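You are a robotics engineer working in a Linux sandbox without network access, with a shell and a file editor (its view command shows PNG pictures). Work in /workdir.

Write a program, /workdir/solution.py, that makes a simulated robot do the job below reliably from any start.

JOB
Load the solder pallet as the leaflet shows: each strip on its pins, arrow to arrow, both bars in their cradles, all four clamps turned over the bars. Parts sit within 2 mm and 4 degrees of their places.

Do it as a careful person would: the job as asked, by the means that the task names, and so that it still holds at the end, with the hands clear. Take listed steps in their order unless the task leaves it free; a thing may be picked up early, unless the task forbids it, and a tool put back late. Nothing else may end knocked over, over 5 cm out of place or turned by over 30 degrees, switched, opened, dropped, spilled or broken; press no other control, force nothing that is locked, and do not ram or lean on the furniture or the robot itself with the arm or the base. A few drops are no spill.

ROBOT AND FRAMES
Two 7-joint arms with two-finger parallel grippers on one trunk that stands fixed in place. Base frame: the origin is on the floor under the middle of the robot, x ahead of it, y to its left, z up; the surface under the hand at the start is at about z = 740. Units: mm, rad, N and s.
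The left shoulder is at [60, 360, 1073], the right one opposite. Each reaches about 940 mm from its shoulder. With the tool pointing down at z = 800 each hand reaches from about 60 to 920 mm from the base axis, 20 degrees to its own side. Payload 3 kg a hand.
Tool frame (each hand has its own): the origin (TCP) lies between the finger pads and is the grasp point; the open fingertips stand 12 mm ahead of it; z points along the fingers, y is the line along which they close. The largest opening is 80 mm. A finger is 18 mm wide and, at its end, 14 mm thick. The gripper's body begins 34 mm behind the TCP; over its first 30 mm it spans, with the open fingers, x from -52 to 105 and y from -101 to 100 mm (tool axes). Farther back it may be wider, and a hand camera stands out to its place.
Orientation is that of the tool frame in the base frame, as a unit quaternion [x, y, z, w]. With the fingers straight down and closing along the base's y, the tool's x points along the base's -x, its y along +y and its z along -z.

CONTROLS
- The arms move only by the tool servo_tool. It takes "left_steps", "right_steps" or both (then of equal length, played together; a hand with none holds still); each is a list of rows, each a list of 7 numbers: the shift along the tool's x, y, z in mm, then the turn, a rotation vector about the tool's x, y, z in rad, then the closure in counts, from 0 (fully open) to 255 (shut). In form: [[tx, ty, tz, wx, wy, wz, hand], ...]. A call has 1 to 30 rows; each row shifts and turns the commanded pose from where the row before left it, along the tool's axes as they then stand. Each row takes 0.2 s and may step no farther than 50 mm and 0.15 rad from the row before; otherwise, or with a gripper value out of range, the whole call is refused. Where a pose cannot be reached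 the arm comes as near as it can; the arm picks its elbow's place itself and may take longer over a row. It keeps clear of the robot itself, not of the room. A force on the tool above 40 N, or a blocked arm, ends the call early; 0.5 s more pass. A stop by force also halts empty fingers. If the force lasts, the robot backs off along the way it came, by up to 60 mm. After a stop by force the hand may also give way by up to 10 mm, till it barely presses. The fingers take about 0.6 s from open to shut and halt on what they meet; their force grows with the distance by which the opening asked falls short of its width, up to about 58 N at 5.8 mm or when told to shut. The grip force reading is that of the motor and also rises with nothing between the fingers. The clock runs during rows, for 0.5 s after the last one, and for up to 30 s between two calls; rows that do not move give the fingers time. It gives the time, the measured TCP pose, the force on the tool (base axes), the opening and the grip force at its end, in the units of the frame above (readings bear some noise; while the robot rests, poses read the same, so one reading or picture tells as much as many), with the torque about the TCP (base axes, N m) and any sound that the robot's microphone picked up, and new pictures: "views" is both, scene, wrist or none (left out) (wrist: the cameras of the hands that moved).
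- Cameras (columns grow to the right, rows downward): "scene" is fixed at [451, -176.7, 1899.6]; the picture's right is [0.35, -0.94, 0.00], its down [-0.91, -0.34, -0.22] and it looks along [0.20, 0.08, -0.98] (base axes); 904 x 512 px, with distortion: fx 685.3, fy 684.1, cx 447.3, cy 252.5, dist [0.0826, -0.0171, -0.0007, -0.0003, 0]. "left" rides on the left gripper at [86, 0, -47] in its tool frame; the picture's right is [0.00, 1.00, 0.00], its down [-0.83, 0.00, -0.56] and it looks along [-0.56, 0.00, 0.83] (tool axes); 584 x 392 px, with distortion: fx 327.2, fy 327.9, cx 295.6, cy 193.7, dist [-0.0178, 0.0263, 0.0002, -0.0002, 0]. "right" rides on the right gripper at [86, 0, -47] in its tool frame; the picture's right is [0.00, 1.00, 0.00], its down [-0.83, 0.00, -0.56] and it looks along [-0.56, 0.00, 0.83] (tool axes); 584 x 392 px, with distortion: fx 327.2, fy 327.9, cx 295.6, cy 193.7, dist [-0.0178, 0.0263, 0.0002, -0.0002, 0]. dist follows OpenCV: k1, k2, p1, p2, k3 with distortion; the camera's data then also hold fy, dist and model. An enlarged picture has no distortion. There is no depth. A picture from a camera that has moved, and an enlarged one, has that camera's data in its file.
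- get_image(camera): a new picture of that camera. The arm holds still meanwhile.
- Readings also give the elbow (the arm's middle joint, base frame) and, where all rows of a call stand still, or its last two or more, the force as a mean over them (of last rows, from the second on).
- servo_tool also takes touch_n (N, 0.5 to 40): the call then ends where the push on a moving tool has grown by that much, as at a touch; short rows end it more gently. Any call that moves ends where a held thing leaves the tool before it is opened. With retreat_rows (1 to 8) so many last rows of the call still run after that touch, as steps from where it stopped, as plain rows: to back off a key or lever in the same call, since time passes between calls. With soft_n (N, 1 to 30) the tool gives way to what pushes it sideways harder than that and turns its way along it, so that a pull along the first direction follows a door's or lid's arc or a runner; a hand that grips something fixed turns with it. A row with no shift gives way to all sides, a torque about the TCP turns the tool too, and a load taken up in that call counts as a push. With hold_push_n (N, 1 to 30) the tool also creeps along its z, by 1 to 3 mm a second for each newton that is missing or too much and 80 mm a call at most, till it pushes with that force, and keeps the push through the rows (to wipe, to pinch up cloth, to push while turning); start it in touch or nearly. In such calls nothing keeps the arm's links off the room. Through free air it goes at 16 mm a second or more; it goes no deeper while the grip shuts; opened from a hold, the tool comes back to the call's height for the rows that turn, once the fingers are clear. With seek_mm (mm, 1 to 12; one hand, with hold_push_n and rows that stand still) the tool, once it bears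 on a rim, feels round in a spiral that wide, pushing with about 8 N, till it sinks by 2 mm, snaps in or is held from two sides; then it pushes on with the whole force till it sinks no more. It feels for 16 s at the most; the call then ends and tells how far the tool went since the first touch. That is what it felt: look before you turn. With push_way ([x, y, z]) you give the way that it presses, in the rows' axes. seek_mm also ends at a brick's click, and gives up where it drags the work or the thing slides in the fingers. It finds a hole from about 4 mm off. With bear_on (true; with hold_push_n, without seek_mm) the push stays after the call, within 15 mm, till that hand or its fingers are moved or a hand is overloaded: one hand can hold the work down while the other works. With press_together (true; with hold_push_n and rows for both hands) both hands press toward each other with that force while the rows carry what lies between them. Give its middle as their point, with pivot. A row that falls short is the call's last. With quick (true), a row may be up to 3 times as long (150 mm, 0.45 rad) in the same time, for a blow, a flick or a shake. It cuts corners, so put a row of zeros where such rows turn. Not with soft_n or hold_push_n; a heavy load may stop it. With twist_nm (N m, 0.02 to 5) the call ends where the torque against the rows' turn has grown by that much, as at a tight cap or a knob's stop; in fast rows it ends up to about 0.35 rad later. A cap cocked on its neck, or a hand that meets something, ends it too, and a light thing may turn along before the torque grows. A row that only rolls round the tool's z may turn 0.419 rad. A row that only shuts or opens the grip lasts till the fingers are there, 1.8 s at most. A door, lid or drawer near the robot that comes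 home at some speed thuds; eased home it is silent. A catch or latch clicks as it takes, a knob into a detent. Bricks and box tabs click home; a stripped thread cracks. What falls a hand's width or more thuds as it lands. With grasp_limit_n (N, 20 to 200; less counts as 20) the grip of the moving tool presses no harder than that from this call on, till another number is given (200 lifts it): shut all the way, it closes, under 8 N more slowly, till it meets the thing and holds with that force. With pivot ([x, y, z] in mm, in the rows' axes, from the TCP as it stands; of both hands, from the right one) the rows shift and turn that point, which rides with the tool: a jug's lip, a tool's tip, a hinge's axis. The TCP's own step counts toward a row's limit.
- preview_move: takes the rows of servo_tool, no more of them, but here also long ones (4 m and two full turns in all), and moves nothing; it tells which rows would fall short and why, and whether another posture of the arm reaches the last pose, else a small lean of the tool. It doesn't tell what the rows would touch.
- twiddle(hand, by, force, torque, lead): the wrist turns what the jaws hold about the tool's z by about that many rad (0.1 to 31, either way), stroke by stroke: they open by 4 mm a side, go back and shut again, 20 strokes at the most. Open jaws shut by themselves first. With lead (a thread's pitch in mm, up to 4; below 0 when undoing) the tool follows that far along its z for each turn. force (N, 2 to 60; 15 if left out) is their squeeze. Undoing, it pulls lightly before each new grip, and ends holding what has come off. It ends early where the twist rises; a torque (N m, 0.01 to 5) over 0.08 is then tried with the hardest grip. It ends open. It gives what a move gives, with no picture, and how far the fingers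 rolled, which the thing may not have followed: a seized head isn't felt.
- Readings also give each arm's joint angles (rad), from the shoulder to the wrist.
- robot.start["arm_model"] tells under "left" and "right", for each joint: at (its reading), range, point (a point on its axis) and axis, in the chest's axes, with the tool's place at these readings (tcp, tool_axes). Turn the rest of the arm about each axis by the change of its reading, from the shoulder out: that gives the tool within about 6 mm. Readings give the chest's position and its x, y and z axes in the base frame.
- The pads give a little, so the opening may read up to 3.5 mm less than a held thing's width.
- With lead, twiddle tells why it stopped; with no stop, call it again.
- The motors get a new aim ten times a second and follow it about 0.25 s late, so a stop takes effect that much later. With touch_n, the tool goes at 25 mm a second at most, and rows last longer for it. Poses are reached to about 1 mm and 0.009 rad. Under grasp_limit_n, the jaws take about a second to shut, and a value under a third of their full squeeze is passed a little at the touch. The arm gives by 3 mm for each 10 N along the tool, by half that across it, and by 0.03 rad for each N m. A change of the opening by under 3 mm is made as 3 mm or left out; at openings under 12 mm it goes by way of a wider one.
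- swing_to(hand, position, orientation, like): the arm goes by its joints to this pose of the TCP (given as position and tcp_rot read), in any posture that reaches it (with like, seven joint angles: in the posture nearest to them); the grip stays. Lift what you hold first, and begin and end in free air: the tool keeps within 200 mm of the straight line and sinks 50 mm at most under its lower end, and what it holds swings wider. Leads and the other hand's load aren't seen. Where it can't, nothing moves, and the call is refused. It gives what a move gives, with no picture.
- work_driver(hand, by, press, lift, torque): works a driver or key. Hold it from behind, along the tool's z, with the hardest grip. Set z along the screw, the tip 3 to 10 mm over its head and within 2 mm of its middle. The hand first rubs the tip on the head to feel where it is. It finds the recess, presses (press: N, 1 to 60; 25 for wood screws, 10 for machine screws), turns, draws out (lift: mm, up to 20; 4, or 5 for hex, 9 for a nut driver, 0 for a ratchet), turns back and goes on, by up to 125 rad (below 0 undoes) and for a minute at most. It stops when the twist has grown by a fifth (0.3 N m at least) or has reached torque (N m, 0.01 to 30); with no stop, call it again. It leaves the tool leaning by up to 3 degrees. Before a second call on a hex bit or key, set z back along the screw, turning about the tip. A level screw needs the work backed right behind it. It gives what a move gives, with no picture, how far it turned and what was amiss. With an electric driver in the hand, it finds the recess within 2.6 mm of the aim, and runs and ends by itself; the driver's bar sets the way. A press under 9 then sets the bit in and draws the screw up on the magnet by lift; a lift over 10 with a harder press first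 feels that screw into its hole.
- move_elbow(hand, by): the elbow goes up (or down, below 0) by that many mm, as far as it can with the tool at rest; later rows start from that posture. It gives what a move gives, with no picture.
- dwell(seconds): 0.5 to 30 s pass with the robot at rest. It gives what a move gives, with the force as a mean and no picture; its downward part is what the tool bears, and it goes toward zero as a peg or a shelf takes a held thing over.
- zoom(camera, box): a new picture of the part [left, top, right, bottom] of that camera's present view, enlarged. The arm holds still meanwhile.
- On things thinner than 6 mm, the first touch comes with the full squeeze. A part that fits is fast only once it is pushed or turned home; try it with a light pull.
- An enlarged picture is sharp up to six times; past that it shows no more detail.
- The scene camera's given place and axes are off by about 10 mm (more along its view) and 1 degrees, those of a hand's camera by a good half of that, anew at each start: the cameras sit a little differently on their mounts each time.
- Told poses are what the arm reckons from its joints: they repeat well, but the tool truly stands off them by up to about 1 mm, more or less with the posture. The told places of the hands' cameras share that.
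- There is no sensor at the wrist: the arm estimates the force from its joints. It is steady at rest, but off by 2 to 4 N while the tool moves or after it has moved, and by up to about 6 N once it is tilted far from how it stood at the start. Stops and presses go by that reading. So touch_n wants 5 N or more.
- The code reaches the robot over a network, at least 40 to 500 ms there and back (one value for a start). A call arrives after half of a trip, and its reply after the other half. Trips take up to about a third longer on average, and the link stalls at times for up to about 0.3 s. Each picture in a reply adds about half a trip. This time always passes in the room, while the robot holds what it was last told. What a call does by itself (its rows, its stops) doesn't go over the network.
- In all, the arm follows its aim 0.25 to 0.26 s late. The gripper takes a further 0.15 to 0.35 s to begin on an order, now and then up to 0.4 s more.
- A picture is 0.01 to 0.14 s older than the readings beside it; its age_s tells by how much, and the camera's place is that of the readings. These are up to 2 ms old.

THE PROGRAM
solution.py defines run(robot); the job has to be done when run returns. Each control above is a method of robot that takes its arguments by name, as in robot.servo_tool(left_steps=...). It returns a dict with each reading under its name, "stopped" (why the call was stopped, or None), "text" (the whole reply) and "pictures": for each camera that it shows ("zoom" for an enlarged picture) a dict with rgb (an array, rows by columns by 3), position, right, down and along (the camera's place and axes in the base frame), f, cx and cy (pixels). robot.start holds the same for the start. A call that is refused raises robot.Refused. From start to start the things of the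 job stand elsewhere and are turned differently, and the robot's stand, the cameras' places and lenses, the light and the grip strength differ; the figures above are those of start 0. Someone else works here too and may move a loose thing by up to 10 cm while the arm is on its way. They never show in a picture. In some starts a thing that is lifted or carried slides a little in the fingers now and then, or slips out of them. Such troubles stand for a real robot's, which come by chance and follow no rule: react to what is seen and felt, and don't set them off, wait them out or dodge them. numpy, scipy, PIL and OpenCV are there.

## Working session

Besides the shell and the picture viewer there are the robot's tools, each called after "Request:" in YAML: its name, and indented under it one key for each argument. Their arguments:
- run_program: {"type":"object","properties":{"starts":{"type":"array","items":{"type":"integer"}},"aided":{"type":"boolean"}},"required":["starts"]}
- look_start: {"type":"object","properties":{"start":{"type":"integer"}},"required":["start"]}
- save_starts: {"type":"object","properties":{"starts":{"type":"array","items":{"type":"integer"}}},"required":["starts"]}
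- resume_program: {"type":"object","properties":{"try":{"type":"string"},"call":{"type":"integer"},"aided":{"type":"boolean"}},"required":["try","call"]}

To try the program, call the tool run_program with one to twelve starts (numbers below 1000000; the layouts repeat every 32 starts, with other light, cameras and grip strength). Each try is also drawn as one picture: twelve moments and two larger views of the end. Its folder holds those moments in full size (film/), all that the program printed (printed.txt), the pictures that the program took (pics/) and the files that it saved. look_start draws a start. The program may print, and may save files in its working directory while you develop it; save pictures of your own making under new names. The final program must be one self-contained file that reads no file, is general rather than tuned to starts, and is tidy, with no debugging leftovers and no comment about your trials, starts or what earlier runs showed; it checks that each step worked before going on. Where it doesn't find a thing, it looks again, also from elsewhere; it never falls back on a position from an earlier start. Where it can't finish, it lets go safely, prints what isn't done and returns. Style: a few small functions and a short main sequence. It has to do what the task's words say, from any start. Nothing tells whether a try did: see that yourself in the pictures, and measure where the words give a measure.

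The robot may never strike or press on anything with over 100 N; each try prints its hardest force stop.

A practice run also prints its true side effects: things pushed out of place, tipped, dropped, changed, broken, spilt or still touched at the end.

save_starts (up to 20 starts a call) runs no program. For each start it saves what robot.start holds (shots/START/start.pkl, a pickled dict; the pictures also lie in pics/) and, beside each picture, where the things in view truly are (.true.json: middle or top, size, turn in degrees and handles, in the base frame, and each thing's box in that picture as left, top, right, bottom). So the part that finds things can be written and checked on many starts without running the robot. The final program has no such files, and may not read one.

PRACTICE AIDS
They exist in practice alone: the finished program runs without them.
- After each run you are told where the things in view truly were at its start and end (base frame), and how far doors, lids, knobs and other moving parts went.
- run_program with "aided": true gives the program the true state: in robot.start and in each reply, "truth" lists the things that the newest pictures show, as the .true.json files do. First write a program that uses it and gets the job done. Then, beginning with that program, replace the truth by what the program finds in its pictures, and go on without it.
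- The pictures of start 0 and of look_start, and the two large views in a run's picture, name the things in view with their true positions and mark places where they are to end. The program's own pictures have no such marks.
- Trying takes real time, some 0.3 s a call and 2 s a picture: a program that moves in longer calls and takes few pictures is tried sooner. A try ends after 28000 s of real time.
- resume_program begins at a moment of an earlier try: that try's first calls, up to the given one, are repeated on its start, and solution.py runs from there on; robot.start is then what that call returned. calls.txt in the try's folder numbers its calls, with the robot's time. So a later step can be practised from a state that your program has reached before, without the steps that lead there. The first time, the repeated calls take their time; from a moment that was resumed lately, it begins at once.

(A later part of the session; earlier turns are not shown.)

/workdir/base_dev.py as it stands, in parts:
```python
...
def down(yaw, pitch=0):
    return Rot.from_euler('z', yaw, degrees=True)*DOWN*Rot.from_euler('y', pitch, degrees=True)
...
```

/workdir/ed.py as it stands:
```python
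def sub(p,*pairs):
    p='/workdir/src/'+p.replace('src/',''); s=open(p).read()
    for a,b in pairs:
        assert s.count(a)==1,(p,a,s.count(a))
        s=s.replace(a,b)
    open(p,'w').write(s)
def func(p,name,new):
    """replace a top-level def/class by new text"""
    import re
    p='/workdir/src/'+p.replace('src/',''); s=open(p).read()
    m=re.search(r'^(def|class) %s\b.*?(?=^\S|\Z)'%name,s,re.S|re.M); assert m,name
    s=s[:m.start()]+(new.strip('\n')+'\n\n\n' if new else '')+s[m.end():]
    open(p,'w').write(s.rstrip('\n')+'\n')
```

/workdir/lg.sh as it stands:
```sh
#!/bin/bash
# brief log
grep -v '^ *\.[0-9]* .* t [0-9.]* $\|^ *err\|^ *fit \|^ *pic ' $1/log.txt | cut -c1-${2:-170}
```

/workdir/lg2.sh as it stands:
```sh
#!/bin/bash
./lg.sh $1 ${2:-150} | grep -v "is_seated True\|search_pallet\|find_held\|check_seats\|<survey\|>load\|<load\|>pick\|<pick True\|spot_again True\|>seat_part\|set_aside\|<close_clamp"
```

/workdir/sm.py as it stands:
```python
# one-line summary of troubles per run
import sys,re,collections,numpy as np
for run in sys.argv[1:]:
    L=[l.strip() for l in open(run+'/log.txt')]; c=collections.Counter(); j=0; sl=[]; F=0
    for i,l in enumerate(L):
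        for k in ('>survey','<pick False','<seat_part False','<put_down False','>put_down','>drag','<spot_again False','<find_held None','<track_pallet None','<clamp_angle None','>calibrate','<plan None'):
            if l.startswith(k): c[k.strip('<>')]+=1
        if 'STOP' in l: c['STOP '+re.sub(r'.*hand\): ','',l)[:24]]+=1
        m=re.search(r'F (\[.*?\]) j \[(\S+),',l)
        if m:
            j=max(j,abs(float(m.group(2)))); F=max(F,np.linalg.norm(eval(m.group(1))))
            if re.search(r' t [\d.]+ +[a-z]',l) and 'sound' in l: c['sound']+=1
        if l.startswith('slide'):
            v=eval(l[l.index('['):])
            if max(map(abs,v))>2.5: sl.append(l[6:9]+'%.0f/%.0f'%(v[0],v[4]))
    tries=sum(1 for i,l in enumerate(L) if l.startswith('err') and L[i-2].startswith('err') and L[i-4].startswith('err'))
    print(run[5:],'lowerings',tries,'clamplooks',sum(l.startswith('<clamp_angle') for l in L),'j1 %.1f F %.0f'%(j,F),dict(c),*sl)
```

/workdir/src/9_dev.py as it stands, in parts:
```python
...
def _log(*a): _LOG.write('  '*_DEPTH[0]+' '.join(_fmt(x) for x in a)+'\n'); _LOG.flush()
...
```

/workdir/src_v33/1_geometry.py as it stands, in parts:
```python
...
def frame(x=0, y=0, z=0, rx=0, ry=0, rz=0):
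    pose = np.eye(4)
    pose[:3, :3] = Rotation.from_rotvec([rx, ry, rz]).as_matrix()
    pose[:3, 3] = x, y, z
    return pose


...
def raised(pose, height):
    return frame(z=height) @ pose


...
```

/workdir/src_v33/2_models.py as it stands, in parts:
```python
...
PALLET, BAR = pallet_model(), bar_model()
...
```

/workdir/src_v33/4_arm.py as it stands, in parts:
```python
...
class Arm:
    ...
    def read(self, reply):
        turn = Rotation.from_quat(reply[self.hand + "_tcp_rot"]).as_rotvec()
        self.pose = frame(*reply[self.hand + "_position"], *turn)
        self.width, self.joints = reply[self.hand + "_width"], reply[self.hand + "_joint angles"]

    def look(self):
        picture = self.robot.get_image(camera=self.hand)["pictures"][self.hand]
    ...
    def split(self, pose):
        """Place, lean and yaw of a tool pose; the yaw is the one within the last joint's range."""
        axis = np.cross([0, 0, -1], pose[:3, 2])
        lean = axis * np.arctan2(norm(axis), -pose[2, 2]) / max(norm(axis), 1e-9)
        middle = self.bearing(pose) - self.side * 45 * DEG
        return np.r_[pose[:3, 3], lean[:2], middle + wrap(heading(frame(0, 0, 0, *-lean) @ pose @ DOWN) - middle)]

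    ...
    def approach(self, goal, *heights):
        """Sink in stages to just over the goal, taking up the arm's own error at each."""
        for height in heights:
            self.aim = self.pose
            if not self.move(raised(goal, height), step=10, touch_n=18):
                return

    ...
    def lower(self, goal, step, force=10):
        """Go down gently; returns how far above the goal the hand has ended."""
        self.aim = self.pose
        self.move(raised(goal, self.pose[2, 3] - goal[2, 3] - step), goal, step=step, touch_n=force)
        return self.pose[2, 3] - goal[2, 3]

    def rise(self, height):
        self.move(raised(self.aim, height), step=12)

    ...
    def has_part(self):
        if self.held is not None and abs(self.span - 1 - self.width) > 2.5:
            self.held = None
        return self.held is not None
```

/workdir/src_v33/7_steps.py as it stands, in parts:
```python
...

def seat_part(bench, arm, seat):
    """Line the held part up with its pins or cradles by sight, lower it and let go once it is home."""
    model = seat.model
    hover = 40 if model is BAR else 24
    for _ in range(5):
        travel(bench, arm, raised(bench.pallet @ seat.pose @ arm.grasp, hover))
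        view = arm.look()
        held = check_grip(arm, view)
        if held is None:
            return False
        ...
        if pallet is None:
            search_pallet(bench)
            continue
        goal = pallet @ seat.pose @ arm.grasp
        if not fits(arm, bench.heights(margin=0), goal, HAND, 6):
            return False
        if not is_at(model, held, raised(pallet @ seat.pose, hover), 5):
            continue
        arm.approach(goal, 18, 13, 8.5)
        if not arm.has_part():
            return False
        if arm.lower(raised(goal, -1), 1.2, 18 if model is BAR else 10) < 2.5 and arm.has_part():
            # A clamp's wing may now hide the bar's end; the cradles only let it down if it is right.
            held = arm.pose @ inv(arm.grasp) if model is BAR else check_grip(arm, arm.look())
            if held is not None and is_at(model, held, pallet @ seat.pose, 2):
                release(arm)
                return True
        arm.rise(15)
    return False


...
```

```bash
cd /workdir && ./lg2.sh runs/033_start157 170 | sed -n 14,80p | cut -c1-170
```

```text
    <is_seated False 0.0s
    <is_seated False 0.1s
    <is_seated False 0.0s
    <is_seated False 0.0s
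  >sweep  ((0 -350 400) (0 -120 400) (0 120 400) (0 350 400))
    noted blue strip[498.9 -365.0 740.0 h-96.5 t0.0] bar[743.3 190.2 740.0 h-0.6 t0.0] bar[583.8 -609.4 740.0 h151.8 t0.0] green strip[513.5 62.1 740.0 h-40.2 t0.0] blue 
  <sweep (blue strip[581.0 -428.2 740.0 h83.4 t0.0] blue strip[499.0 -365.1 740.0 h-96.3 t0.0] green strip[741.1 -480.3 740.0 h-163.5 t0.0] bar[584.0 -610.3 740.0 h151.8 
  <plan Carry(right blue strip[583.6 -427.5 740.0 h84.3 t0.0] [0.0 0.0 22.6 h0.0 t0.0] w22 c0.0 None) 0.0s
    slide blue strip [-0.47, -0.09, 0.27, -0.03, -0.26, -0.02]
    <track_pallet [665.1 -220.4 739.7 h0.0 t0.0] 0.1s
    .62 r [725.3 -162.0 765.7 h0.3 t0.8] w 20.40 F [-0.6, -1.0, -0.1] j [0.5, 0.9, -0.3, 1.5, 0.3, 0.7, 0.1] t 172.80 STOP stopped in row 10 (right hand): the force on th
    slide blue strip [-0.26, -0.06, 0.45, -0.02, -0.39, 0.01]
  <seat_part True 0.9s
  <track_pallet [665.1 -220.3 739.7 h-0.0 t0.0] 0.1s
  <plan Carry(right blue strip[498.9 -365.0 740.0 h-96.5 t0.0] [0.0 0.0 22.6 h0.0 t0.0] w22 c0.0 None) 0.0s
    slide blue strip [-0.05, -0.25, 0.07, -0.02, -0.12, 0.13]
    <track_pallet [665.0 -220.2 740.2 h0.0 t0.0] 0.1s
    slide blue strip [-0.32, -0.02, 0.23, 0.01, -0.26, 0.01]
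  <seat_part True 1.0s
  <track_pallet [665.2 -220.4 740.0 h0.1 t0.0] 0.1s
  <plan Carry(right blue strip[821.4 19.5 740.0 h92.6 t0.0] [0.0 0.0 25.3 h90.0 t25.0] w71 c13.0 [750.0 0.0 740.0 h90.0 t0.0]) 0.1s
  >put_down  right [750.0 0.0 740.0 h90.0 t0.0]
    slide blue strip [-0.31, 0.27, 0.16, -0.0, 0.05, 0.04]
  <put_down True 0.6s
  <plan Carry(right blue strip[750.0 0.0 740.0 h90.0 t0.0] [0.0 0.0 22.6 h0.0 t0.0] w22 c0.0 None) 0.0s
    slide blue strip [-0.28, -0.3, 4.15, -0.02, -0.02, 0.03]
    <track_pallet [664.8 -220.5 740.1 h-0.1 t0.0] 0.1s
    slide blue strip [-0.52, 0.12, 0.15, 0.03, -0.04, -0.03]
  <seat_part True 0.9s
  <track_pallet [665.0 -220.3 740.2 h-0.0 t0.0] 0.1s
  <plan Carry(right green strip[513.5 62.1 740.0 h-40.2 t0.0] [0.0 0.0 22.6 h0.0 t0.0] w22 c0.0 None) 0.0s
    slide green strip [1.0, -0.3, 0.12, -0.03, -0.07, -0.05]
    <track_pallet [664.9 -220.3 740.0 h0.0 t0.0] 0.1s
    slide green strip [0.16, 0.02, -0.02, -0.02, -0.17, 0.02]
  <seat_part True 1.0s
  <track_pallet [664.9 -220.1 740.1 h-0.1 t0.0] 0.1s
  <plan Carry(right green strip[741.1 -480.3 740.0 h-163.5 t0.0] [0.0 0.0 22.6 h180.0 t0.0] w22 c0.0 None) 0.0s
    slide green strip [-1.09, 0.47, 0.29, 0.03, -0.13, -0.08]
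    <track_pallet [665.3 -220.4 740.2 h-0.1 t0.0] 0.1s
    slide green strip [-0.48, -0.01, 0.07, -0.0, -0.31, -0.04]
  <seat_part True 0.9s
  <track_pallet [665.2 -220.4 740.0 h-0.0 t0.0] 0.1s
  <plan Carry(right green strip[689.4 102.6 740.0 h151.7 t0.0] [0.0 0.0 22.6 h0.0 t0.0] w22 c0.0 None) 0.0s
    slide green strip [-0.31, -0.42, 3.78, -0.02, -0.08, -0.0]
    <track_pallet [664.9 -220.2 740.2 h-0.0 t0.0] 0.1s
    slide green strip [-0.46, 0.16, -0.17, -0.02, -0.11, 0.02]
  <seat_part True 1.0s
  <track_pallet [665.1 -220.1 740.1 h-0.1 t0.0] 0.1s
    <track_pallet [665.2 -220.0 739.9 h-0.1 t0.0] 0.1s
    <is_seated False 0.0s
    <track_pallet [665.1 -219.9 740.2 h-0.2 t0.0] 0.1s
    <is_seated False 0.0s
  <plan Carry(right bar[583.8 -609.4 740.0 h151.8 t0.0] [-36.0 0.0 18.0 h0.0 t0.0] w14 c0.0 None) 0.0s
    slide bar [-0.0, 0.29, -0.0, -0.0, 0.0, -0.0]
    <track_pallet [665.0 -220.1 740.2 h-0.1 t0.0] 0.1s
    slide bar [0.0, 0.08, -0.0, 0.0, 0.0, 0.0]
    <track_pallet [665.0 -220.1 740.0 h-0.1 t0.0] 0.1s
    slide bar [0.0, 0.26, 0.0, -0.0, 0.0, 0.0]
    <track_pallet [664.9 -219.9 740.1 h-0.1 t0.0] 0.1s
  <seat_part True 1.1s
  <track_pallet [664.8 -220.0 740.0 h-0.1 t0.0] 0.1s
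  <plan Carry(left bar[743.3 190.2 740.0 h-0.6 t0.0] [36.0 -0.0 18.0 h180.0 t0.0] w14 c0.0 None) 0.0s
    slide bar [-0.0, -0.58, 0.0, -0.0, -0.0, 0.0]
    <track_pallet [665.3 -219.4 739.9 h0.2 t0.0] 0.1s
    slide bar [0.0, 0.15, 0.0, 0.0, 0.0, -0.0]
    <track_pallet [665.3 -219.3 740.0 h0.2 t0.0] 0.1s
  <seat_part True 0.7s
```

```bash
cd /workdir && awk '/>seat_part.*right/{n++} {print}' runs/033_start153/log.txt | grep -n "plan Carry(right bar" | cut -c1-20; s=$(grep -n "plan Carry(right bar" runs/033_start153/log.txt | head -1 | cut -d: -f1); sed -n "$s,$((s+88))p" runs/033_start153/log.txt | sed 's/ j \[.*\] t / t /' | cut -c1-130
```

```text
543:  <plan Carry(ri
  <plan Carry(right bar[835.5 -589.6 740.3 h30.9 t0.0] [-36.0 0.0 18.0 h0.0 t0.0] w14 c0.0 None) 0.0s
  >pick  Carry(right bar[835.5 -589.6 740.3 h30.9 t0.0] [-36.0 0.0 18.0 h0.0 t0.0] w14 c0.0 None)
    .175 r [804.6 -607.6 847.2 h31.1 t0.2] w 22.00 F [-1.2, 0.5, -0.2] t 430.10 
      pic 50
    <spot_again True 2.6s
    .177 r [805.9 -609.3 780.7 h31.1 t0.4] w 22.00 F [-1.4, -1.0, 1.8] t 436.90 
    err [-0.22, 0.12, -0.39, -0.36, 0.02, -0.18]
    .178 r [806.0 -609.3 757.6 h30.6 t0.2] w 22.00 F [-2.2, 0.0, 2.4] t 439.90 
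    .179 r [806.0 -609.3 757.7 h30.6 t0.2] w 13.60 F [-2.8, 0.1, 3.0] t 441.30 
    .180 r [806.2 -609.2 782.1 h30.6 t0.2] w 13.60 F [-1.7, -0.2, -1.3] t 443.10 
  <pick True 2.6s
  >seat_part  right bar[60.0 0.0 19.0 h90.0 t0.0]
    .181 r [776.8 -204.9 815.3 h89.7 t0.3] w 13.60 F [-1.3, -0.5, -0.5] t 449.90 
    pic 51
      fit bar [776.6 -168.9 797.8 h89.7 t0.1] 0.91 0.98 43 2810
    <find_held [776.6 -169.2 797.9 h89.7 t0.1] 0.2s
    slide bar [-0.0, 0.34, -0.0, 0.0, -0.0, 0.0]
      fit pallet [714.7 -169.7 740.2 h0.1 t0.0] 0.93 1.00 211 20671
      fit pallet [714.7 -169.7 740.2 h0.1 t0.0] 0.93 0.99 239 22203
    <track_pallet [714.7 -169.7 740.2 h0.1 t0.0] 0.1s
    .183 r [775.4 -205.1 793.7 h90.2 t0.4] w 13.60 F [-0.9, -1.0, 1.1] t 452.70 
    err [-0.22, -0.3, 0.7, 0.36, 0.04, -0.05]
    .184 r [775.1 -205.8 789.9 h90.2 t0.4] w 13.60 F [-1.4, -1.0, -0.2] t 454.00 
    err [0.48, 0.0, -0.49, -0.37, -0.2, -0.05]
    .185 r [774.7 -204.7 785.2 h90.2 t0.5] w 13.60 F [-1.5, -1.2, 0.6] t 455.30 
    err [-0.62, 0.4, -0.3, -0.21, 0.28, -0.05]
    .186 r [775.7 -205.7 780.4 h90.2 t0.4] w 13.60 F [-8.7, -1.6, 11.2] t 458.40 
    .187 r [775.3 -206.0 789.5 h90.2 t0.1] w 13.60 F [-2.3, -1.0, -2.7] t 459.90 
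    .188 r [775.5 -206.1 816.0 h90.2 t0.1] w 13.60 F [-0.6, -0.5, -1.9] t 461.90 
    pic 52
      fit bar [774.7 -168.8 797.8 h90.2 t0.2] 0.82 0.75 33 2976
    <find_held [774.7 -168.8 798.8 h90.2 t0.2] 0.2s
    slide bar [-1.59, 0.43, -0.0, -0.0, 0.0, 0.0]
      fit pallet [714.6 -169.7 740.4 h0.1 t0.0] 0.86 1.00 271 27732
      fit pallet [714.6 -169.7 740.4 h0.1 t0.0] 0.86 1.00 271 27760
    <track_pallet [714.6 -169.7 740.4 h0.1 t0.0] 0.1s
    .190 r [775.4 -206.5 794.7 h90.2 t0.1] w 13.60 F [-0.7, -0.6, 0.5] t 464.70 
    err [-0.43, 0.09, -0.04, 0.13, -0.2, -0.06]
    .191 r [775.6 -207.0 789.2 h89.7 t0.6] w 13.60 F [-1.2, -0.8, -1.5] t 466.00 
    err [0.07, -0.11, 0.47, 0.37, 0.36, 0.42]
    .192 r [775.5 -206.7 785.4 h90.2 t0.5] w 13.60 F [-1.5, -1.4, -1.1] t 467.30 
    err [-0.23, -0.01, -0.23, -0.36, 0.12, -0.06]
    .193 r [775.4 -206.4 779.2 h90.0 t0.8] w 13.60 F [-5.9, -2.3, 7.2] t 470.30 
    .194 r [775.2 -207.4 790.1 h90.2 t0.3] w 13.60 F [-1.3, -0.2, -2.1] t 471.80 
    .195 r [775.8 -207.2 816.7 h90.2 t0.3] w 13.60 F [-0.5, 0.2, -0.8] t 473.90 
    pic 53
      fit bar [774.8 -171.3 799.1 h90.2 t0.1] 0.91 0.98 43 3530
    <find_held [774.8 -170.0 799.3 h90.2 t0.1] 0.2s
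    slide bar [0.0, 0.14, 0.0, 0.0, -0.0, 0.0]
      fit pallet [714.6 -169.9 740.3 h0.1 t0.1] 0.93 1.00 277 26541
      fit pallet [714.6 -169.9 740.3 h0.1 t0.1] 0.93 1.00 277 26492
    <track_pallet [714.6 -169.9 740.3 h0.1 t0.1] 0.1s
    .197 r [775.3 -207.1 794.3 h90.2 t0.3] w 13.60 F [-0.2, -0.1, -1.0] t 476.80 
    err [-0.01, 0.27, 0.26, -0.03, -0.36, -0.08]
    .198 r [775.4 -206.9 789.2 h90.2 t0.4] w 13.60 F [-0.2, 0.7, 0.7] t 478.00 
    err [-0.21, 0.17, 0.36, 0.21, 0.2, -0.08]
    .199 r [775.3 -207.2 785.3 h90.2 t0.1] w 13.60 F [0.2, 0.2, -0.1] t 479.40 
    err [0.09, 0.27, -0.24, -0.03, -0.2, -0.08]
    .200 r [775.7 -206.7 779.5 h90.1 t0.8] w 13.60 F [-4.1, 0.2, 7.9] t 482.40 
    .201 r [775.6 -207.1 790.6 h90.2 t0.1] w 13.60 F [-0.7, -0.6, -2.7] t 483.90 
    .202 r [775.4 -207.1 816.4 h90.2 t0.1] w 13.60 F [-1.2, -1.1, 0.2] t 485.90 
    pic 54
      fit bar [774.5 -169.8 798.1 h90.2 t0.1] 0.82 0.80 35 2606
    <find_held [774.5 -169.8 799.1 h90.2 t0.1] 0.2s
    slide bar [-0.0, -0.13, -0.0, -0.0, -0.0, 0.0]
      fit pallet [714.6 -170.0 740.6 h0.1 t0.1] 0.87 1.00 270 25575
      fit pallet [714.6 -170.0 740.6 h0.1 t0.1] 0.87 1.00 270 25595
    <track_pallet [714.6 -170.0 740.6 h0.1 t0.1] 0.1s
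    .204 r [775.7 -207.0 794.8 h89.7 t0.3] w 13.60 F [-0.5, -1.1, 1.0] t 488.80 
    err [-0.22, -0.23, 0.04, -0.04, 0.12, 0.4]
    .205 r [775.4 -206.8 790.0 h90.2 t0.4] w 13.60 F [0.6, -0.6, 0.2] t 490.10 
    err [-0.42, 0.07, -0.16, -0.12, 0.21, -0.09]
    .206 r [775.7 -207.4 785.2 h90.2 t0.2] w 13.60 F [0.0, 0.4, 0.4] t 491.40 
    err [0.18, -0.23, 0.14, 0.05, -0.28, -0.09]
    .207 r [775.8 -206.9 779.7 h90.2 t0.6] w 13.60 F [-5.8, 1.9, 9.8] t 494.30 
    .208 r [775.2 -208.0 790.4 h90.2 t0.1] w 13.60 F [-1.3, 1.4, -1.7] t 495.80 
    .209 r [775.6 -207.7 817.0 h90.2 t0.1] w 13.60 F [-0.5, -0.6, -0.5] t 497.90 
    pic 55
      fit bar [774.9 -171.6 799.7 h90.2 t0.1] 0.91 0.89 39 3215
    <find_held [774.9 -170.4 799.7 h90.2 t0.1] 0.2s
    slide bar [0.0, -0.23, 0.0, 0.0, -0.0, 0.0]
      fit pallet [714.6 -169.9 740.3 h0.1 t0.1] 0.88 1.00 277 26649
      fit pallet [714.6 -169.9 740.3 h0.1 t0.1] 0.89 1.00 277 26694
    <track_pallet [714.6 -169.9 740.3 h0.1 t0.1] 0.1s
    .211 r [775.3 -207.4 794.2 h90.2 t0.1] w 13.60 F [-0.4, 0.0, -0.2] t 500.80 
    err [0.33, -0.06, 0.38, -0.03, -0.04, -0.05]
    .212 r [774.9 -206.4 789.1 h90.2 t0.1] w 13.60 F [-0.3, -0.4, -0.2] t 502.00 
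    err [-0.67, 0.34, 0.47, -0.03, -0.04, -0.05]
    .213 r [775.5 -207.8 785.2 h90.2 t0.1] w 13.60 F [-0.8, 0.2, -1.1] t 503.30 
```

```bash
cd /workdir && cat > t37.py <<'E'
# bar lowerings: tool pose relative to the tracked pallet and the force at the end
import sys,re,numpy as np
for run in sys.argv[1:]:
    try: L=[l.strip() for l in open(run+'/log.txt')]
    except: continue
    cur=None; pal=None
    for i,l in enumerate(L):
        if l.startswith('>seat_part'): cur=l.split()[1:4]; dy=0; kind='bar' in l; row=float(re.search(r'\[(\S+)',l).group(1))
        if l.startswith('<seat_part'): cur=None
        if l.startswith('<track_pallet ['): pal=[float(x.strip('h')) for x in l[15:].split()[:4]]
        if cur and kind and l.startswith('err') and L[i-2].startswith('err') and L[i-4].startswith('err'):
            m=re.search(r'\[(\S+) (\S+) (\S+) h(\S+) t(\S+)\] w (\S+) F (\[.*?\])',L[i+1]); m0=re.search(r'\[(\S+) (\S+) (\S+) h(\S+) t(\S+)\]',L[i-1])
            x,y,z,h,t=map(float,m.groups()[:5]); F=eval(m.group(7))
            ok=not re.search(r' w 1[23]\.',L[i+2])
            print(run[5:],cur[0][0],'%+4.0f'%row,'dx %+.1f dy %+.1f z %.1f dh %+.1f t %.1f'%(x-pal[0]-row,y-pal[1],z-pal[2],(h-pal[3])%180-90,t),F,'ok' if ok else 'FAIL')
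E
python3 t37.py runs/033_* runs/019_* | cut -c1-100
```

```text
033_start151 r  +60 dx -0.5 dy -36.8 z 36.9 dh +0.0 t 0.3 [0.8, -3.8, 3.8] ok
033_start151 l  -60 dx +0.1 dy +35.2 z 37.5 dh -0.3 t 0.0 [-1.5, 1.9, 1.9] ok
033_start152 r  +60 dx +0.1 dy -40.5 z 41.7 dh +0.0 t 0.1 [-2.8, -1.0, 11.4] FAIL
033_start152 r  +60 dx +0.0 dy -35.6 z 38.6 dh -0.1 t 0.7 [-4.0, -1.3, 5.1] ok
033_start152 l  -60 dx -0.5 dy +35.7 z 36.5 dh -0.2 t 0.4 [-0.4, -0.3, 4.1] ok
033_start153 r  +60 dx +1.0 dy -36.0 z 40.2 dh +0.1 t 0.4 [-8.7, -1.6, 11.2] FAIL
033_start153 r  +60 dx +0.8 dy -36.7 z 38.8 dh -0.1 t 0.8 [-5.9, -2.3, 7.2] FAIL
033_start153 r  +60 dx +1.1 dy -36.8 z 39.2 dh +0.0 t 0.8 [-4.1, 0.2, 7.9] FAIL
033_start153 r  +60 dx +1.2 dy -36.9 z 39.1 dh +0.1 t 0.6 [-5.8, 1.9, 9.8] FAIL
033_start153 r  +60 dx +0.7 dy -36.2 z 36.9 dh +0.0 t 0.1 [-3.2, 0.2, 3.0] ok
033_start153 l  -60 dx -0.7 dy +35.9 z 37.7 dh +0.2 t 0.5 [1.8, 1.8, -0.5] ok
033_start154 r  +60 dx +0.6 dy -35.5 z 40.2 dh +0.0 t 0.6 [-3.9, -0.4, 4.4] FAIL
033_start154 r  +60 dx +0.8 dy -35.3 z 37.1 dh -0.1 t 0.2 [0.0, 2.4, 0.3] ok
033_start154 r  -60 dx +0.5 dy -36.0 z 36.9 dh +0.1 t 0.4 [-0.2, -0.3, 2.8] ok
033_start156 r  +60 dx -0.6 dy -35.5 z 37.1 dh +0.0 t 0.2 [1.4, -1.1, 1.9] ok
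033_start156 r  -60 dx -0.1 dy -35.3 z 37.7 dh -0.2 t 0.3 [-1.9, -2.4, 5.4] ok
033_start157 r  +60 dx +1.1 dy -35.6 z 40.6 dh +0.1 t 0.2 [-5.5, -1.9, 6.2] FAIL
033_start157 r  +60 dx +0.9 dy -36.6 z 40.6 dh +0.1 t 0.4 [-6.1, -1.9, 7.3] FAIL
033_start157 r  +60 dx +0.0 dy -36.6 z 37.0 dh -0.2 t 0.1 [-2.2, -0.8, 2.9] ok
033_start157 l  -60 dx +0.7 dy +36.4 z 40.8 dh -0.1 t 0.2 [-3.8, 1.5, 11.5] FAIL
033_start157 l  -60 dx +0.3 dy +35.8 z 38.2 dh +0.1 t 0.5 [-0.6, -0.5, 3.7] ok
033_start159 r  +60 dx -0.2 dy -36.5 z 38.1 dh +0.3 t 0.2 [-2.7, 2.8, 3.6] ok
033_start159 r  -60 dx +0.2 dy -35.9 z 36.5 dh -0.2 t 0.1 [-2.1, 0.0, 4.9] ok
019_start128 r  +60 dx +1.1 dy -35.6 z 36.7 dh +0.0 t 0.2 [-1.0, 0.9, 2.3] ok
019_start128 l  -60 dx +0.0 dy +35.1 z 36.2 dh +0.0 t 0.5 [0.3, 1.1, 3.0] ok
019_start129 r  +60 dx -0.1 dy -36.9 z 40.5 dh -0.1 t 0.6 [-4.5, 0.7, 5.8] FAIL
019_start129 r  +60 dx -0.3 dy -36.6 z 37.7 dh +0.1 t 0.3 [-2.1, 0.1, 4.5] ok
019_start129 r  -60 dx -0.9 dy -39.9 z 37.1 dh +0.3 t 0.1 [-1.1, 1.4, 1.8] ok
019_start133 r  +60 dx +0.1 dy -35.8 z 37.3 dh +0.0 t 0.2 [-0.3, -1.3, 3.9] ok
019_start133 r  -60 dx +0.4 dy -36.5 z 39.5 dh -0.1 t 0.6 [-0.8, 1.3, 2.0] FAIL
019_start133 r  -60 dx -0.1 dy -36.3 z 39.6 dh +0.1 t 0.5 [-3.3, 1.2, 6.5] FAIL
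019_start133 r  -60 dx +0.0 dy -36.0 z 37.2 dh +0.1 t 0.6 [2.0, 2.2, 4.5] ok
019_start135 r  +60 dx +0.6 dy -34.9 z 40.0 dh +0.0 t 0.4 [-2.7, -0.6, 1.0] FAIL
019_start135 r  +60 dx +0.9 dy -34.7 z 43.3 dh +0.2 t 0.3 [-1.6, -0.8, 0.1] FAIL
019_start135 r  +60 dx +0.7 dy -33.9 z 43.5 dh +0.0 t 0.4 [-2.4, -1.3, 0.4] FAIL
019_start135 r  +60 dx +0.8 dy -36.4 z 40.2 dh +0.2 t 0.0 [-1.4, -1.0, 0.3] FAIL
019_start135 r  +60 dx +0.7 dy -35.9 z 40.1 dh +0.2 t 0.0 [-2.3, -1.2, 0.5] FAIL
019_start135 r  +60 dx +0.3 dy -36.0 z 36.9 dh +0.2 t 0.3 [-1.1, -1.0, 0.1] ok
019_start135 l  -60 dx +0.3 dy +35.9 z 39.4 dh -0.1 t 0.4 [1.0, -1.6, 3.8] FAIL
019_start135 r  -60 dx -0.3 dy -35.0 z 37.9 dh +0.0 t 0.3 [-1.2, 0.0, 2.9] ok
019_start136 r  +60 dx -0.7 dy -36.0 z 37.6 dh +0.1 t 0.1 [0.0, -1.5, 1.7] ok
019_start136 r  -60 dx -0.2 dy -35.5 z 36.4 dh -0.1 t 0.4 [1.5, 0.3, 3.1] ok
019_start140 r  +60 dx +0.2 dy -36.3 z 37.0 dh +0.1 t 0.3 [1.5, 1.1, 1.7] ok
019_start140 l  -60 dx -0.1 dy +55.2 z 37.0 dh +0.1 t 0.2 [0.9, 0.8, -1.1] ok
```

```bash
cd /workdir && python3 - <<'E'
from ed import sub
sub('src/4_arm.py',('''        self.width, self.joints = reply[self.hand + "_width"], reply[self.hand + "_joint angles"]
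''','''        self.width, self.joints = reply[self.hand + "_width"], reply[self.hand + "_joint angles"]
        self.force = np.array(reply[self.hand + "_force"])
'''))
sub('src/7_steps.py',('''def seat_part(bench, arm, seat):
''','''def ease_down(arm, goal):
    """Lower the held part; True once it is down. A bar that rides on a cradle's edge follows its push."""
    unloaded = arm.force
    for force in (18, 18, 18) if arm.held is BAR else (10,):
        if arm.lower(raised(goal, -1), 1.2, force) < 2.5:
            return True
        push = (arm.force - unloaded)[:2]
        goal = frame(*0.8 * push / max(norm(push), 3)) @ goal
    return False


def seat_part(bench, arm, seat):
'''),('''        if arm.lower(raised(goal, -1), 1.2, 18 if model is BAR else 10) < 2.5 and arm.has_part():
''','''        if ease_down(arm, goal) and arm.has_part():
'''))
E
cat >> src/9_dev.py <<'E'
SKEW=(1.1,-1.1)
_ed=ease_down
def ease_down(arm,goal):
    if arm.held is BAR and SKEW:
        goal=frame(SKEW[sum(s.model is BAR for s in _ST['bench'].filled)])@goal; arm.approach(goal,8.5)
    _log('>ease'); r=_ed(arm,goal); _log('<ease',r); return r
E
./build.sh
```

```text
1557 solution.py
```

Request:
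run_program:
  starts: [153,157]

```text
start 153: the program ran to its end; ended at 648 s after 275 calls; force stops 0; side effects: none; picture: runs/034_start153/film.png
truly, at the start (base frame, mm): green socket strip middle [622.0, 48.0, 748.0], turned 90.0 degrees; green socket strip middle [616.0, -393.0, 748.0], turned -62.0 degrees; green socket strip middle [571.0, 170.0, 748.0], turned 36.0 degrees; blue socket strip middle [759.0, -433.0, 748.0], turned 142.0 degrees; blue socket strip middle [745.0, 253.0, 748.0], turned 92.0 degrees; blue socket strip middle [601.0, -628.0, 748.0], turned 65.0 degrees; hold-down bar middle [831.0, 156.0, 749.0], turned 179.0 degrees; hold-down bar middle [837.0, -591.0, 749.0], turned 31.0 degrees; front left turn clamp middle [658.0, -51.0, 774.0], turned to 0.0 degrees (shut 0.0, open 90.0); black solder pallet middle [715.0, -170.0, 752.0], turned -90.0 degrees; back left turn clamp middle [778.0, -51.0, 774.0], turned to 0.0 degrees (shut 0.0, open 90.0); front right turn clamp middle [658.0, -289.0, 774.0], turned to 0.0 degrees (shut 0.0, open 90.0); back right turn clamp middle [778.0, -289.0, 774.0], turned to 0.0 degrees (shut 0.0, open 90.0); leaflet middle [1028.0, -100.0, 873.0], turned -91.0 degrees
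truly, at the end (base frame, mm): green socket strip middle [651.0, -111.0, 751.0], turned -89.0 degrees; green socket strip middle [651.0, -169.0, 751.0], turned -89.0 degrees; green socket strip middle [652.0, -227.0, 751.0], turned -89.0 degrees; blue socket strip middle [771.0, -110.0, 751.0], turned -89.0 degrees; blue socket strip middle [772.0, -226.0, 751.0], turned -89.0 degrees; blue socket strip middle [771.0, -168.0, 751.0], turned -89.0 degrees; hold-down bar middle [651.0, -169.0, 769.0], turned 91.0 degrees; hold-down bar middle [771.0, -168.0, 769.0], turned 91.0 degrees; front right turn clamp middle [653.0, -285.0, 774.0], turned to 90.0 degrees (shut 0.0, open 90.0)
truly, parts that move: front left turn clamp turns from 0 (shut) to 90 (open) degrees: 0 at the start, 0 to 90 on the way, 90 at the end; back left turn clamp turns from 0 (shut) to 90 (open) degrees: 0 at the start, 0 to 90 on the way, 90 at the end; front right turn clamp turns from 0 (shut) to 90 (open) degrees: 0 at the start, 0 to 90 on the way, 90 at the end; back right turn clamp turns from 0 (shut) to 90 (open) degrees: 0 at the start, 0 to 90 on the way, 90 at the end
The pallet is loaded and clamped.

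start 157: the program ran to its end; ended at 775 s after 337 calls; force stops 0; side effects: none; picture: runs/034_start157/film.png
truly, at the start (base frame, mm): green socket strip middle [513.0, 61.0, 748.0], turned -130.0 degrees; green socket strip middle [738.0, -481.0, 748.0], turned 107.0 degrees; green socket strip middle [687.0, 103.0, 748.0], turned 62.0 degrees; blue socket strip middle [499.0, -365.0, 748.0], turned 174.0 degrees; blue socket strip middle [821.0, 14.0, 748.0], turned 3.0 degrees; blue socket strip middle [581.0, -426.0, 748.0], turned -6.0 degrees; hold-down bar middle [743.0, 189.0, 749.0], turned 179.0 degrees; hold-down bar middle [583.0, -611.0, 749.0], turned -28.0 degrees; front right turn clamp middle [608.0, -339.0, 774.0], turned to 0.0 degrees (shut 0.0, open 90.0); front left turn clamp middle [608.0, -101.0, 774.0], turned to 0.0 degrees (shut 0.0, open 90.0); black solder pallet middle [665.0, -220.0, 752.0], turned -90.0 degrees; back right turn clamp middle [728.0, -339.0, 774.0], turned to 0.0 degrees (shut 0.0, open 90.0); back left turn clamp middle [728.0, -101.0, 774.0], turned to 0.0 degrees (shut 0.0, open 90.0)
truly, at the end (base frame, mm): green socket strip middle [605.0, -162.0, 751.0], turned -90.0 degrees; green socket strip middle [605.0, -220.0, 751.0], turned -90.0 degrees; green socket strip middle [605.0, -278.0, 751.0], turned -90.0 degrees; blue socket strip middle [725.0, -162.0, 751.0], turned -90.0 degrees; blue socket strip middle [725.0, -277.0, 751.0], turned -90.0 degrees; blue socket strip middle [725.0, -220.0, 751.0], turned -90.0 degrees; hold-down bar middle [605.0, -219.0, 769.0], turned -90.0 degrees; hold-down bar middle [725.0, -220.0, 769.0], turned -90.0 degrees; front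 right turn clamp middle [605.0, -336.0, 774.0], turned to 90.0 degrees (shut 0.0, open 90.0)
truly, parts that move: front right turn clamp turns from 0 (shut) to 90 (open) degrees: 0 at the start, 0 to 90 on the way, 90 at the end; front left turn clamp turns from 0 (shut) to 90 (open) degrees: 0 at the start, 0 to 90 on the way, 90 at the end; back right turn clamp turns from 0 (shut) to 90 (open) degrees: 0 at the start, 0 to 90 on the way, 90 at the end; back left turn clamp turns from 0 (shut) to 90 (open) degrees: 0 at the start, 0 to 90 on the way, 90 at the end
The pallet is loaded and clamped.
```

```bash
cd /workdir && python3 sm.py runs/034_*; for r in runs/034_*; do echo $r; awk '/>seat_part.*bar/{b=1} /<seat_part/{b=0} b&&/>ease/{p=1} p{print} /<ease/{p=0}' $r/log.txt | sed 's/ j \[.*\] t [0-9.]*//' | cut -c1-110; done
```

```text
034_start153 lowerings 12 clamplooks 8 j1 0.8 F 28 {'calibrate': 2, 'survey': 1, 'pick False': 1, 'put_down': 1}
034_start157 lowerings 12 clamplooks 8 j1 1.0 F 32 {'calibrate': 2, 'survey': 4, 'spot_again False': 1, 'pick False': 2, 'put_down': 1, 'STOP the held thing left the ': 2, 'seat_part False': 1, 'STOP the force on the tool ch': 1} blu0/-0 blu-0/0
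runs/034_start153
    >ease
    .187 r [776.2 -207.5 780.3 h90.2 t0.2] w 13.60 F [-7.7, -1.6, 9.7] 
    .188 r [775.9 -207.1 779.2 h90.4 t0.4] w 13.60 F [-11.8, -2.4, 18.4] 
    .189 r [775.7 -207.1 779.0 h90.3 t0.1] w 13.60 F [-12.9, -0.6, 24.8] 
    <ease False
    >ease
    .197 r [776.2 -207.6 779.5 h90.3 t0.4] w 13.60 F [-6.8, -2.1, 7.7] 
    .198 r [776.2 -207.5 779.5 h90.3 t0.3] w 13.60 F [-7.6, -2.4, 13.6] 
    .199 r [775.2 -206.6 776.0 h89.8 t0.4] w 13.60 F [-6.1, 0.2, 16.0] 
    <ease True
    >ease
    .217 l [654.3 -133.3 780.2 h-89.8 t1.0] w 13.60 F [1.2, -2.2, 3.8] 
    .218 l [654.5 -133.6 777.3 h-90.0 t0.5] w 13.60 F [0.1, 0.3, 7.4] 
    <ease True
runs/034_start157
    >ease
    .249 r [726.8 -257.5 781.3 h89.6 t0.1] w 13.60 F [-7.3, -1.0, 9.6] 
    .250 r [726.8 -257.5 781.2 h89.5 t0.1] w 13.60 F [-11.4, -1.6, 20.5] 
    .251 r [726.5 -257.4 781.0 h89.5 t0.5] w 13.60 F [-12.9, -3.5, 29.2] 
    <ease False
    >ease
    .259 r [726.4 -256.9 781.1 h89.8 t0.3] w 13.60 F [-7.8, -1.1, 9.7] 
    .260 r [726.1 -256.9 780.9 h89.8 t0.5] w 13.60 F [-12.3, -1.6, 19.0] 
    .261 r [725.6 -256.4 776.1 h90.0 t0.5] w 13.70 F [-2.2, -0.2, -0.3] STOP stopped in row 4 (right hand): th
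    <ease True
    >ease
    .280 l [605.0 -183.7 776.5 h-90.1 t0.2] w 13.60 F [0.9, 1.0, 1.4] 
    <ease True
```

```bash
cd /workdir && python3 - <<'E'
from ed import sub,func
func('src/7_steps.py','ease_down','''def ease_down(arm, goal):
    """Lower the held part; True once it is down. A bar that rides on a cradle's edge is moved the way it is pushed."""
    arm.approach(goal, 18, 13)
    for force in (18, 18, 18) if arm.held is BAR else (10,):
        arm.approach(goal, 8.5)
        unloaded = arm.force
        if not arm.has_part() or arm.lower(raised(goal, -1), 1.2, force) < 2.5:
            return arm.has_part()
        push = (arm.force - unloaded)[:2]
        goal = frame(*push / max(norm(push), 3)) @ goal
        arm.rise(10)
    return False
''')
sub('src/7_steps.py',('''        arm.approach(goal, 18, 13, 8.5)
        if not arm.has_part():
            return False
        if ease_down(arm, goal) and arm.has_part():
''','''        if ease_down(arm, goal):
'''),('''                return True
        arm.rise(15)
    return False
''','''                return True
        if not arm.has_part():
            return False
        arm.rise(15)
    return False
'''))
sub('src/9_dev.py',("; arm.approach(goal,8.5)\n","\n"))
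E
./build.sh; sed -n '/^def ease_down/,/^def drag/p' src/7_steps.py
```

```text
1559 solution.py
def ease_down(arm, goal):
    """Lower the held part; True once it is down. A bar that rides on a cradle's edge is moved the way it is pushed."""
    arm.approach(goal, 18, 13)
    for force in (18, 18, 18) if arm.held is BAR else (10,):
        arm.approach(goal, 8.5)
        unloaded = arm.force
        if not arm.has_part() or arm.lower(raised(goal, -1), 1.2, force) < 2.5:
            return arm.has_part()
        push = (arm.force - unloaded)[:2]
        goal = frame(*push / max(norm(push), 3)) @ goal
        arm.rise(10)
    return False


def seat_part(bench, arm, seat):
    """Line the held part up with its pins or cradles by sight, lower it and let go once it is home."""
    model = seat.model
    hover = 40 if model is BAR else 24
    for _ in range(5):
        travel(bench, arm, raised(bench.pallet @ seat.pose @ arm.grasp, hover))
        view = arm.look()
        held = check_grip(arm, view)
        if held is None:
            return False
        pallet = track_pallet(bench, view, [(held, block) for block in model.boxes])
        if pallet is None:
            search_pallet(bench)
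            continue
        goal = pallet @ seat.pose @ arm.grasp
        if not fits(arm, bench.heights(margin=0), goal, HAND, 6):
            return False
        if not is_at(model, held, raised(pallet @ seat.pose, hover), 5):
            continue
        if ease_down(arm, goal):
            # A clamp's wing may now hide the bar's end; the cradles only let it down if it is right.
            held = arm.pose @ inv(arm.grasp) if model is BAR else check_grip(arm, arm.look())
            if held is not None and is_at(model, held, pallet @ seat.pose, 2):
                release(arm)
                return True
        if not arm.has_part():
            return False
        arm.rise(15)
    return False


def drag(bench, job):
```

Request:
run_program:
  starts: [153,157]

```text
start 153: the program ran to its end; ended at 702 s after 282 calls; force stops 0; side effects: none; picture: runs/035_start153/film.png
truly, at the start (base frame, mm): green socket strip middle [622.0, 48.0, 748.0], turned 90.0 degrees; green socket strip middle [616.0, -393.0, 748.0], turned -62.0 degrees; green socket strip middle [571.0, 170.0, 748.0], turned 36.0 degrees; blue socket strip middle [759.0, -433.0, 748.0], turned 142.0 degrees; blue socket strip middle [745.0, 253.0, 748.0], turned 92.0 degrees; blue socket strip middle [601.0, -628.0, 748.0], turned 65.0 degrees; hold-down bar middle [831.0, 156.0, 749.0], turned 179.0 degrees; hold-down bar middle [837.0, -591.0, 749.0], turned 31.0 degrees; front left turn clamp middle [658.0, -51.0, 774.0], turned to 0.0 degrees (shut 0.0, open 90.0); black solder pallet middle [715.0, -170.0, 752.0], turned -90.0 degrees; back left turn clamp middle [778.0, -51.0, 774.0], turned to 0.0 degrees (shut 0.0, open 90.0); front right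 turn clamp middle [658.0, -289.0, 774.0], turned to 0.0 degrees (shut 0.0, open 90.0); back right turn clamp middle [778.0, -289.0, 774.0], turned to 0.0 degrees (shut 0.0, open 90.0); leaflet middle [1028.0, -100.0, 873.0], turned -91.0 degrees
truly, at the end (base frame, mm): green socket strip middle [652.0, -112.0, 751.0], turned -89.0 degrees; green socket strip middle [653.0, -170.0, 751.0], turned -89.0 degrees; green socket strip middle [654.0, -228.0, 751.0], turned -89.0 degrees; blue socket strip middle [772.0, -110.0, 751.0], turned -89.0 degrees; blue socket strip middle [774.0, -226.0, 751.0], turned -89.0 degrees; blue socket strip middle [773.0, -168.0, 751.0], turned -89.0 degrees; hold-down bar middle [653.0, -170.0, 769.0], turned 91.0 degrees; hold-down bar middle [773.0, -168.0, 769.0], turned 91.0 degrees; front right turn clamp middle [655.0, -286.0, 774.0], turned to 90.0 degrees (shut 0.0, open 90.0)
truly, parts that move: front left turn clamp turns from 0 (shut) to 90 (open) degrees: 0 at the start, 0 to 90 on the way, 90 at the end; back left turn clamp turns from 0 (shut) to 90 (open) degrees: 0 at the start, 0 to 90 on the way, 90 at the end; front right turn clamp turns from 0 (shut) to 90 (open) degrees: 0 at the start, 0 to 90 on the way, 90 at the end; back right turn clamp turns from 0 (shut) to 90 (open) degrees: 0 at the start, 0 to 90 on the way, 90 at the end
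The pallet is loaded and clamped.

start 157: the program ran to its end; ended at 773 s after 328 calls; force stops 0; side effects: none; picture: runs/035_start157/film.png
truly, at the start (base frame, mm): green socket strip middle [513.0, 61.0, 748.0], turned -130.0 degrees; green socket strip middle [738.0, -481.0, 748.0], turned 107.0 degrees; green socket strip middle [687.0, 103.0, 748.0], turned 62.0 degrees; blue socket strip middle [499.0, -365.0, 748.0], turned 174.0 degrees; blue socket strip middle [821.0, 14.0, 748.0], turned 3.0 degrees; blue socket strip middle [581.0, -426.0, 748.0], turned -6.0 degrees; hold-down bar middle [743.0, 189.0, 749.0], turned 179.0 degrees; hold-down bar middle [583.0, -611.0, 749.0], turned -28.0 degrees; front right turn clamp middle [608.0, -339.0, 774.0], turned to 0.0 degrees (shut 0.0, open 90.0); front left turn clamp middle [608.0, -101.0, 774.0], turned to 0.0 degrees (shut 0.0, open 90.0); black solder pallet middle [665.0, -220.0, 752.0], turned -90.0 degrees; back right turn clamp middle [728.0, -339.0, 774.0], turned to 0.0 degrees (shut 0.0, open 90.0); back left turn clamp middle [728.0, -101.0, 774.0], turned to 0.0 degrees (shut 0.0, open 90.0)
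truly, at the end (base frame, mm): green socket strip middle [605.0, -163.0, 751.0], turned -90.0 degrees; green socket strip middle [605.0, -221.0, 751.0], turned -90.0 degrees; green socket strip middle [605.0, -279.0, 751.0], turned -90.0 degrees; blue socket strip middle [725.0, -221.0, 751.0], turned -90.0 degrees; blue socket strip middle [725.0, -279.0, 751.0], turned -90.0 degrees; blue socket strip middle [725.0, -163.0, 751.0], turned -90.0 degrees; hold-down bar middle [605.0, -220.0, 769.0], turned -90.0 degrees; hold-down bar middle [725.0, -221.0, 769.0], turned -90.0 degrees; front right turn clamp middle [605.0, -337.0, 774.0], turned to 90.0 degrees (shut 0.0, open 90.0)
truly, parts that move: front right turn clamp turns from 0 (shut) to 90 (open) degrees: 0 at the start, 0 to 90 on the way, 90 at the end; front left turn clamp turns from 0 (shut) to 90 (open) degrees: 0 at the start, 0 to 90 on the way, 90 at the end; back right turn clamp turns from 0 (shut) to 90 (open) degrees: 0 at the start, 0 to 90 on the way, 90 at the end; back left turn clamp turns from 0 (shut) to 90 (open) degrees: 0 at the start, 0 to 90 on the way, 90 at the end
The pallet is loaded and clamped.
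```

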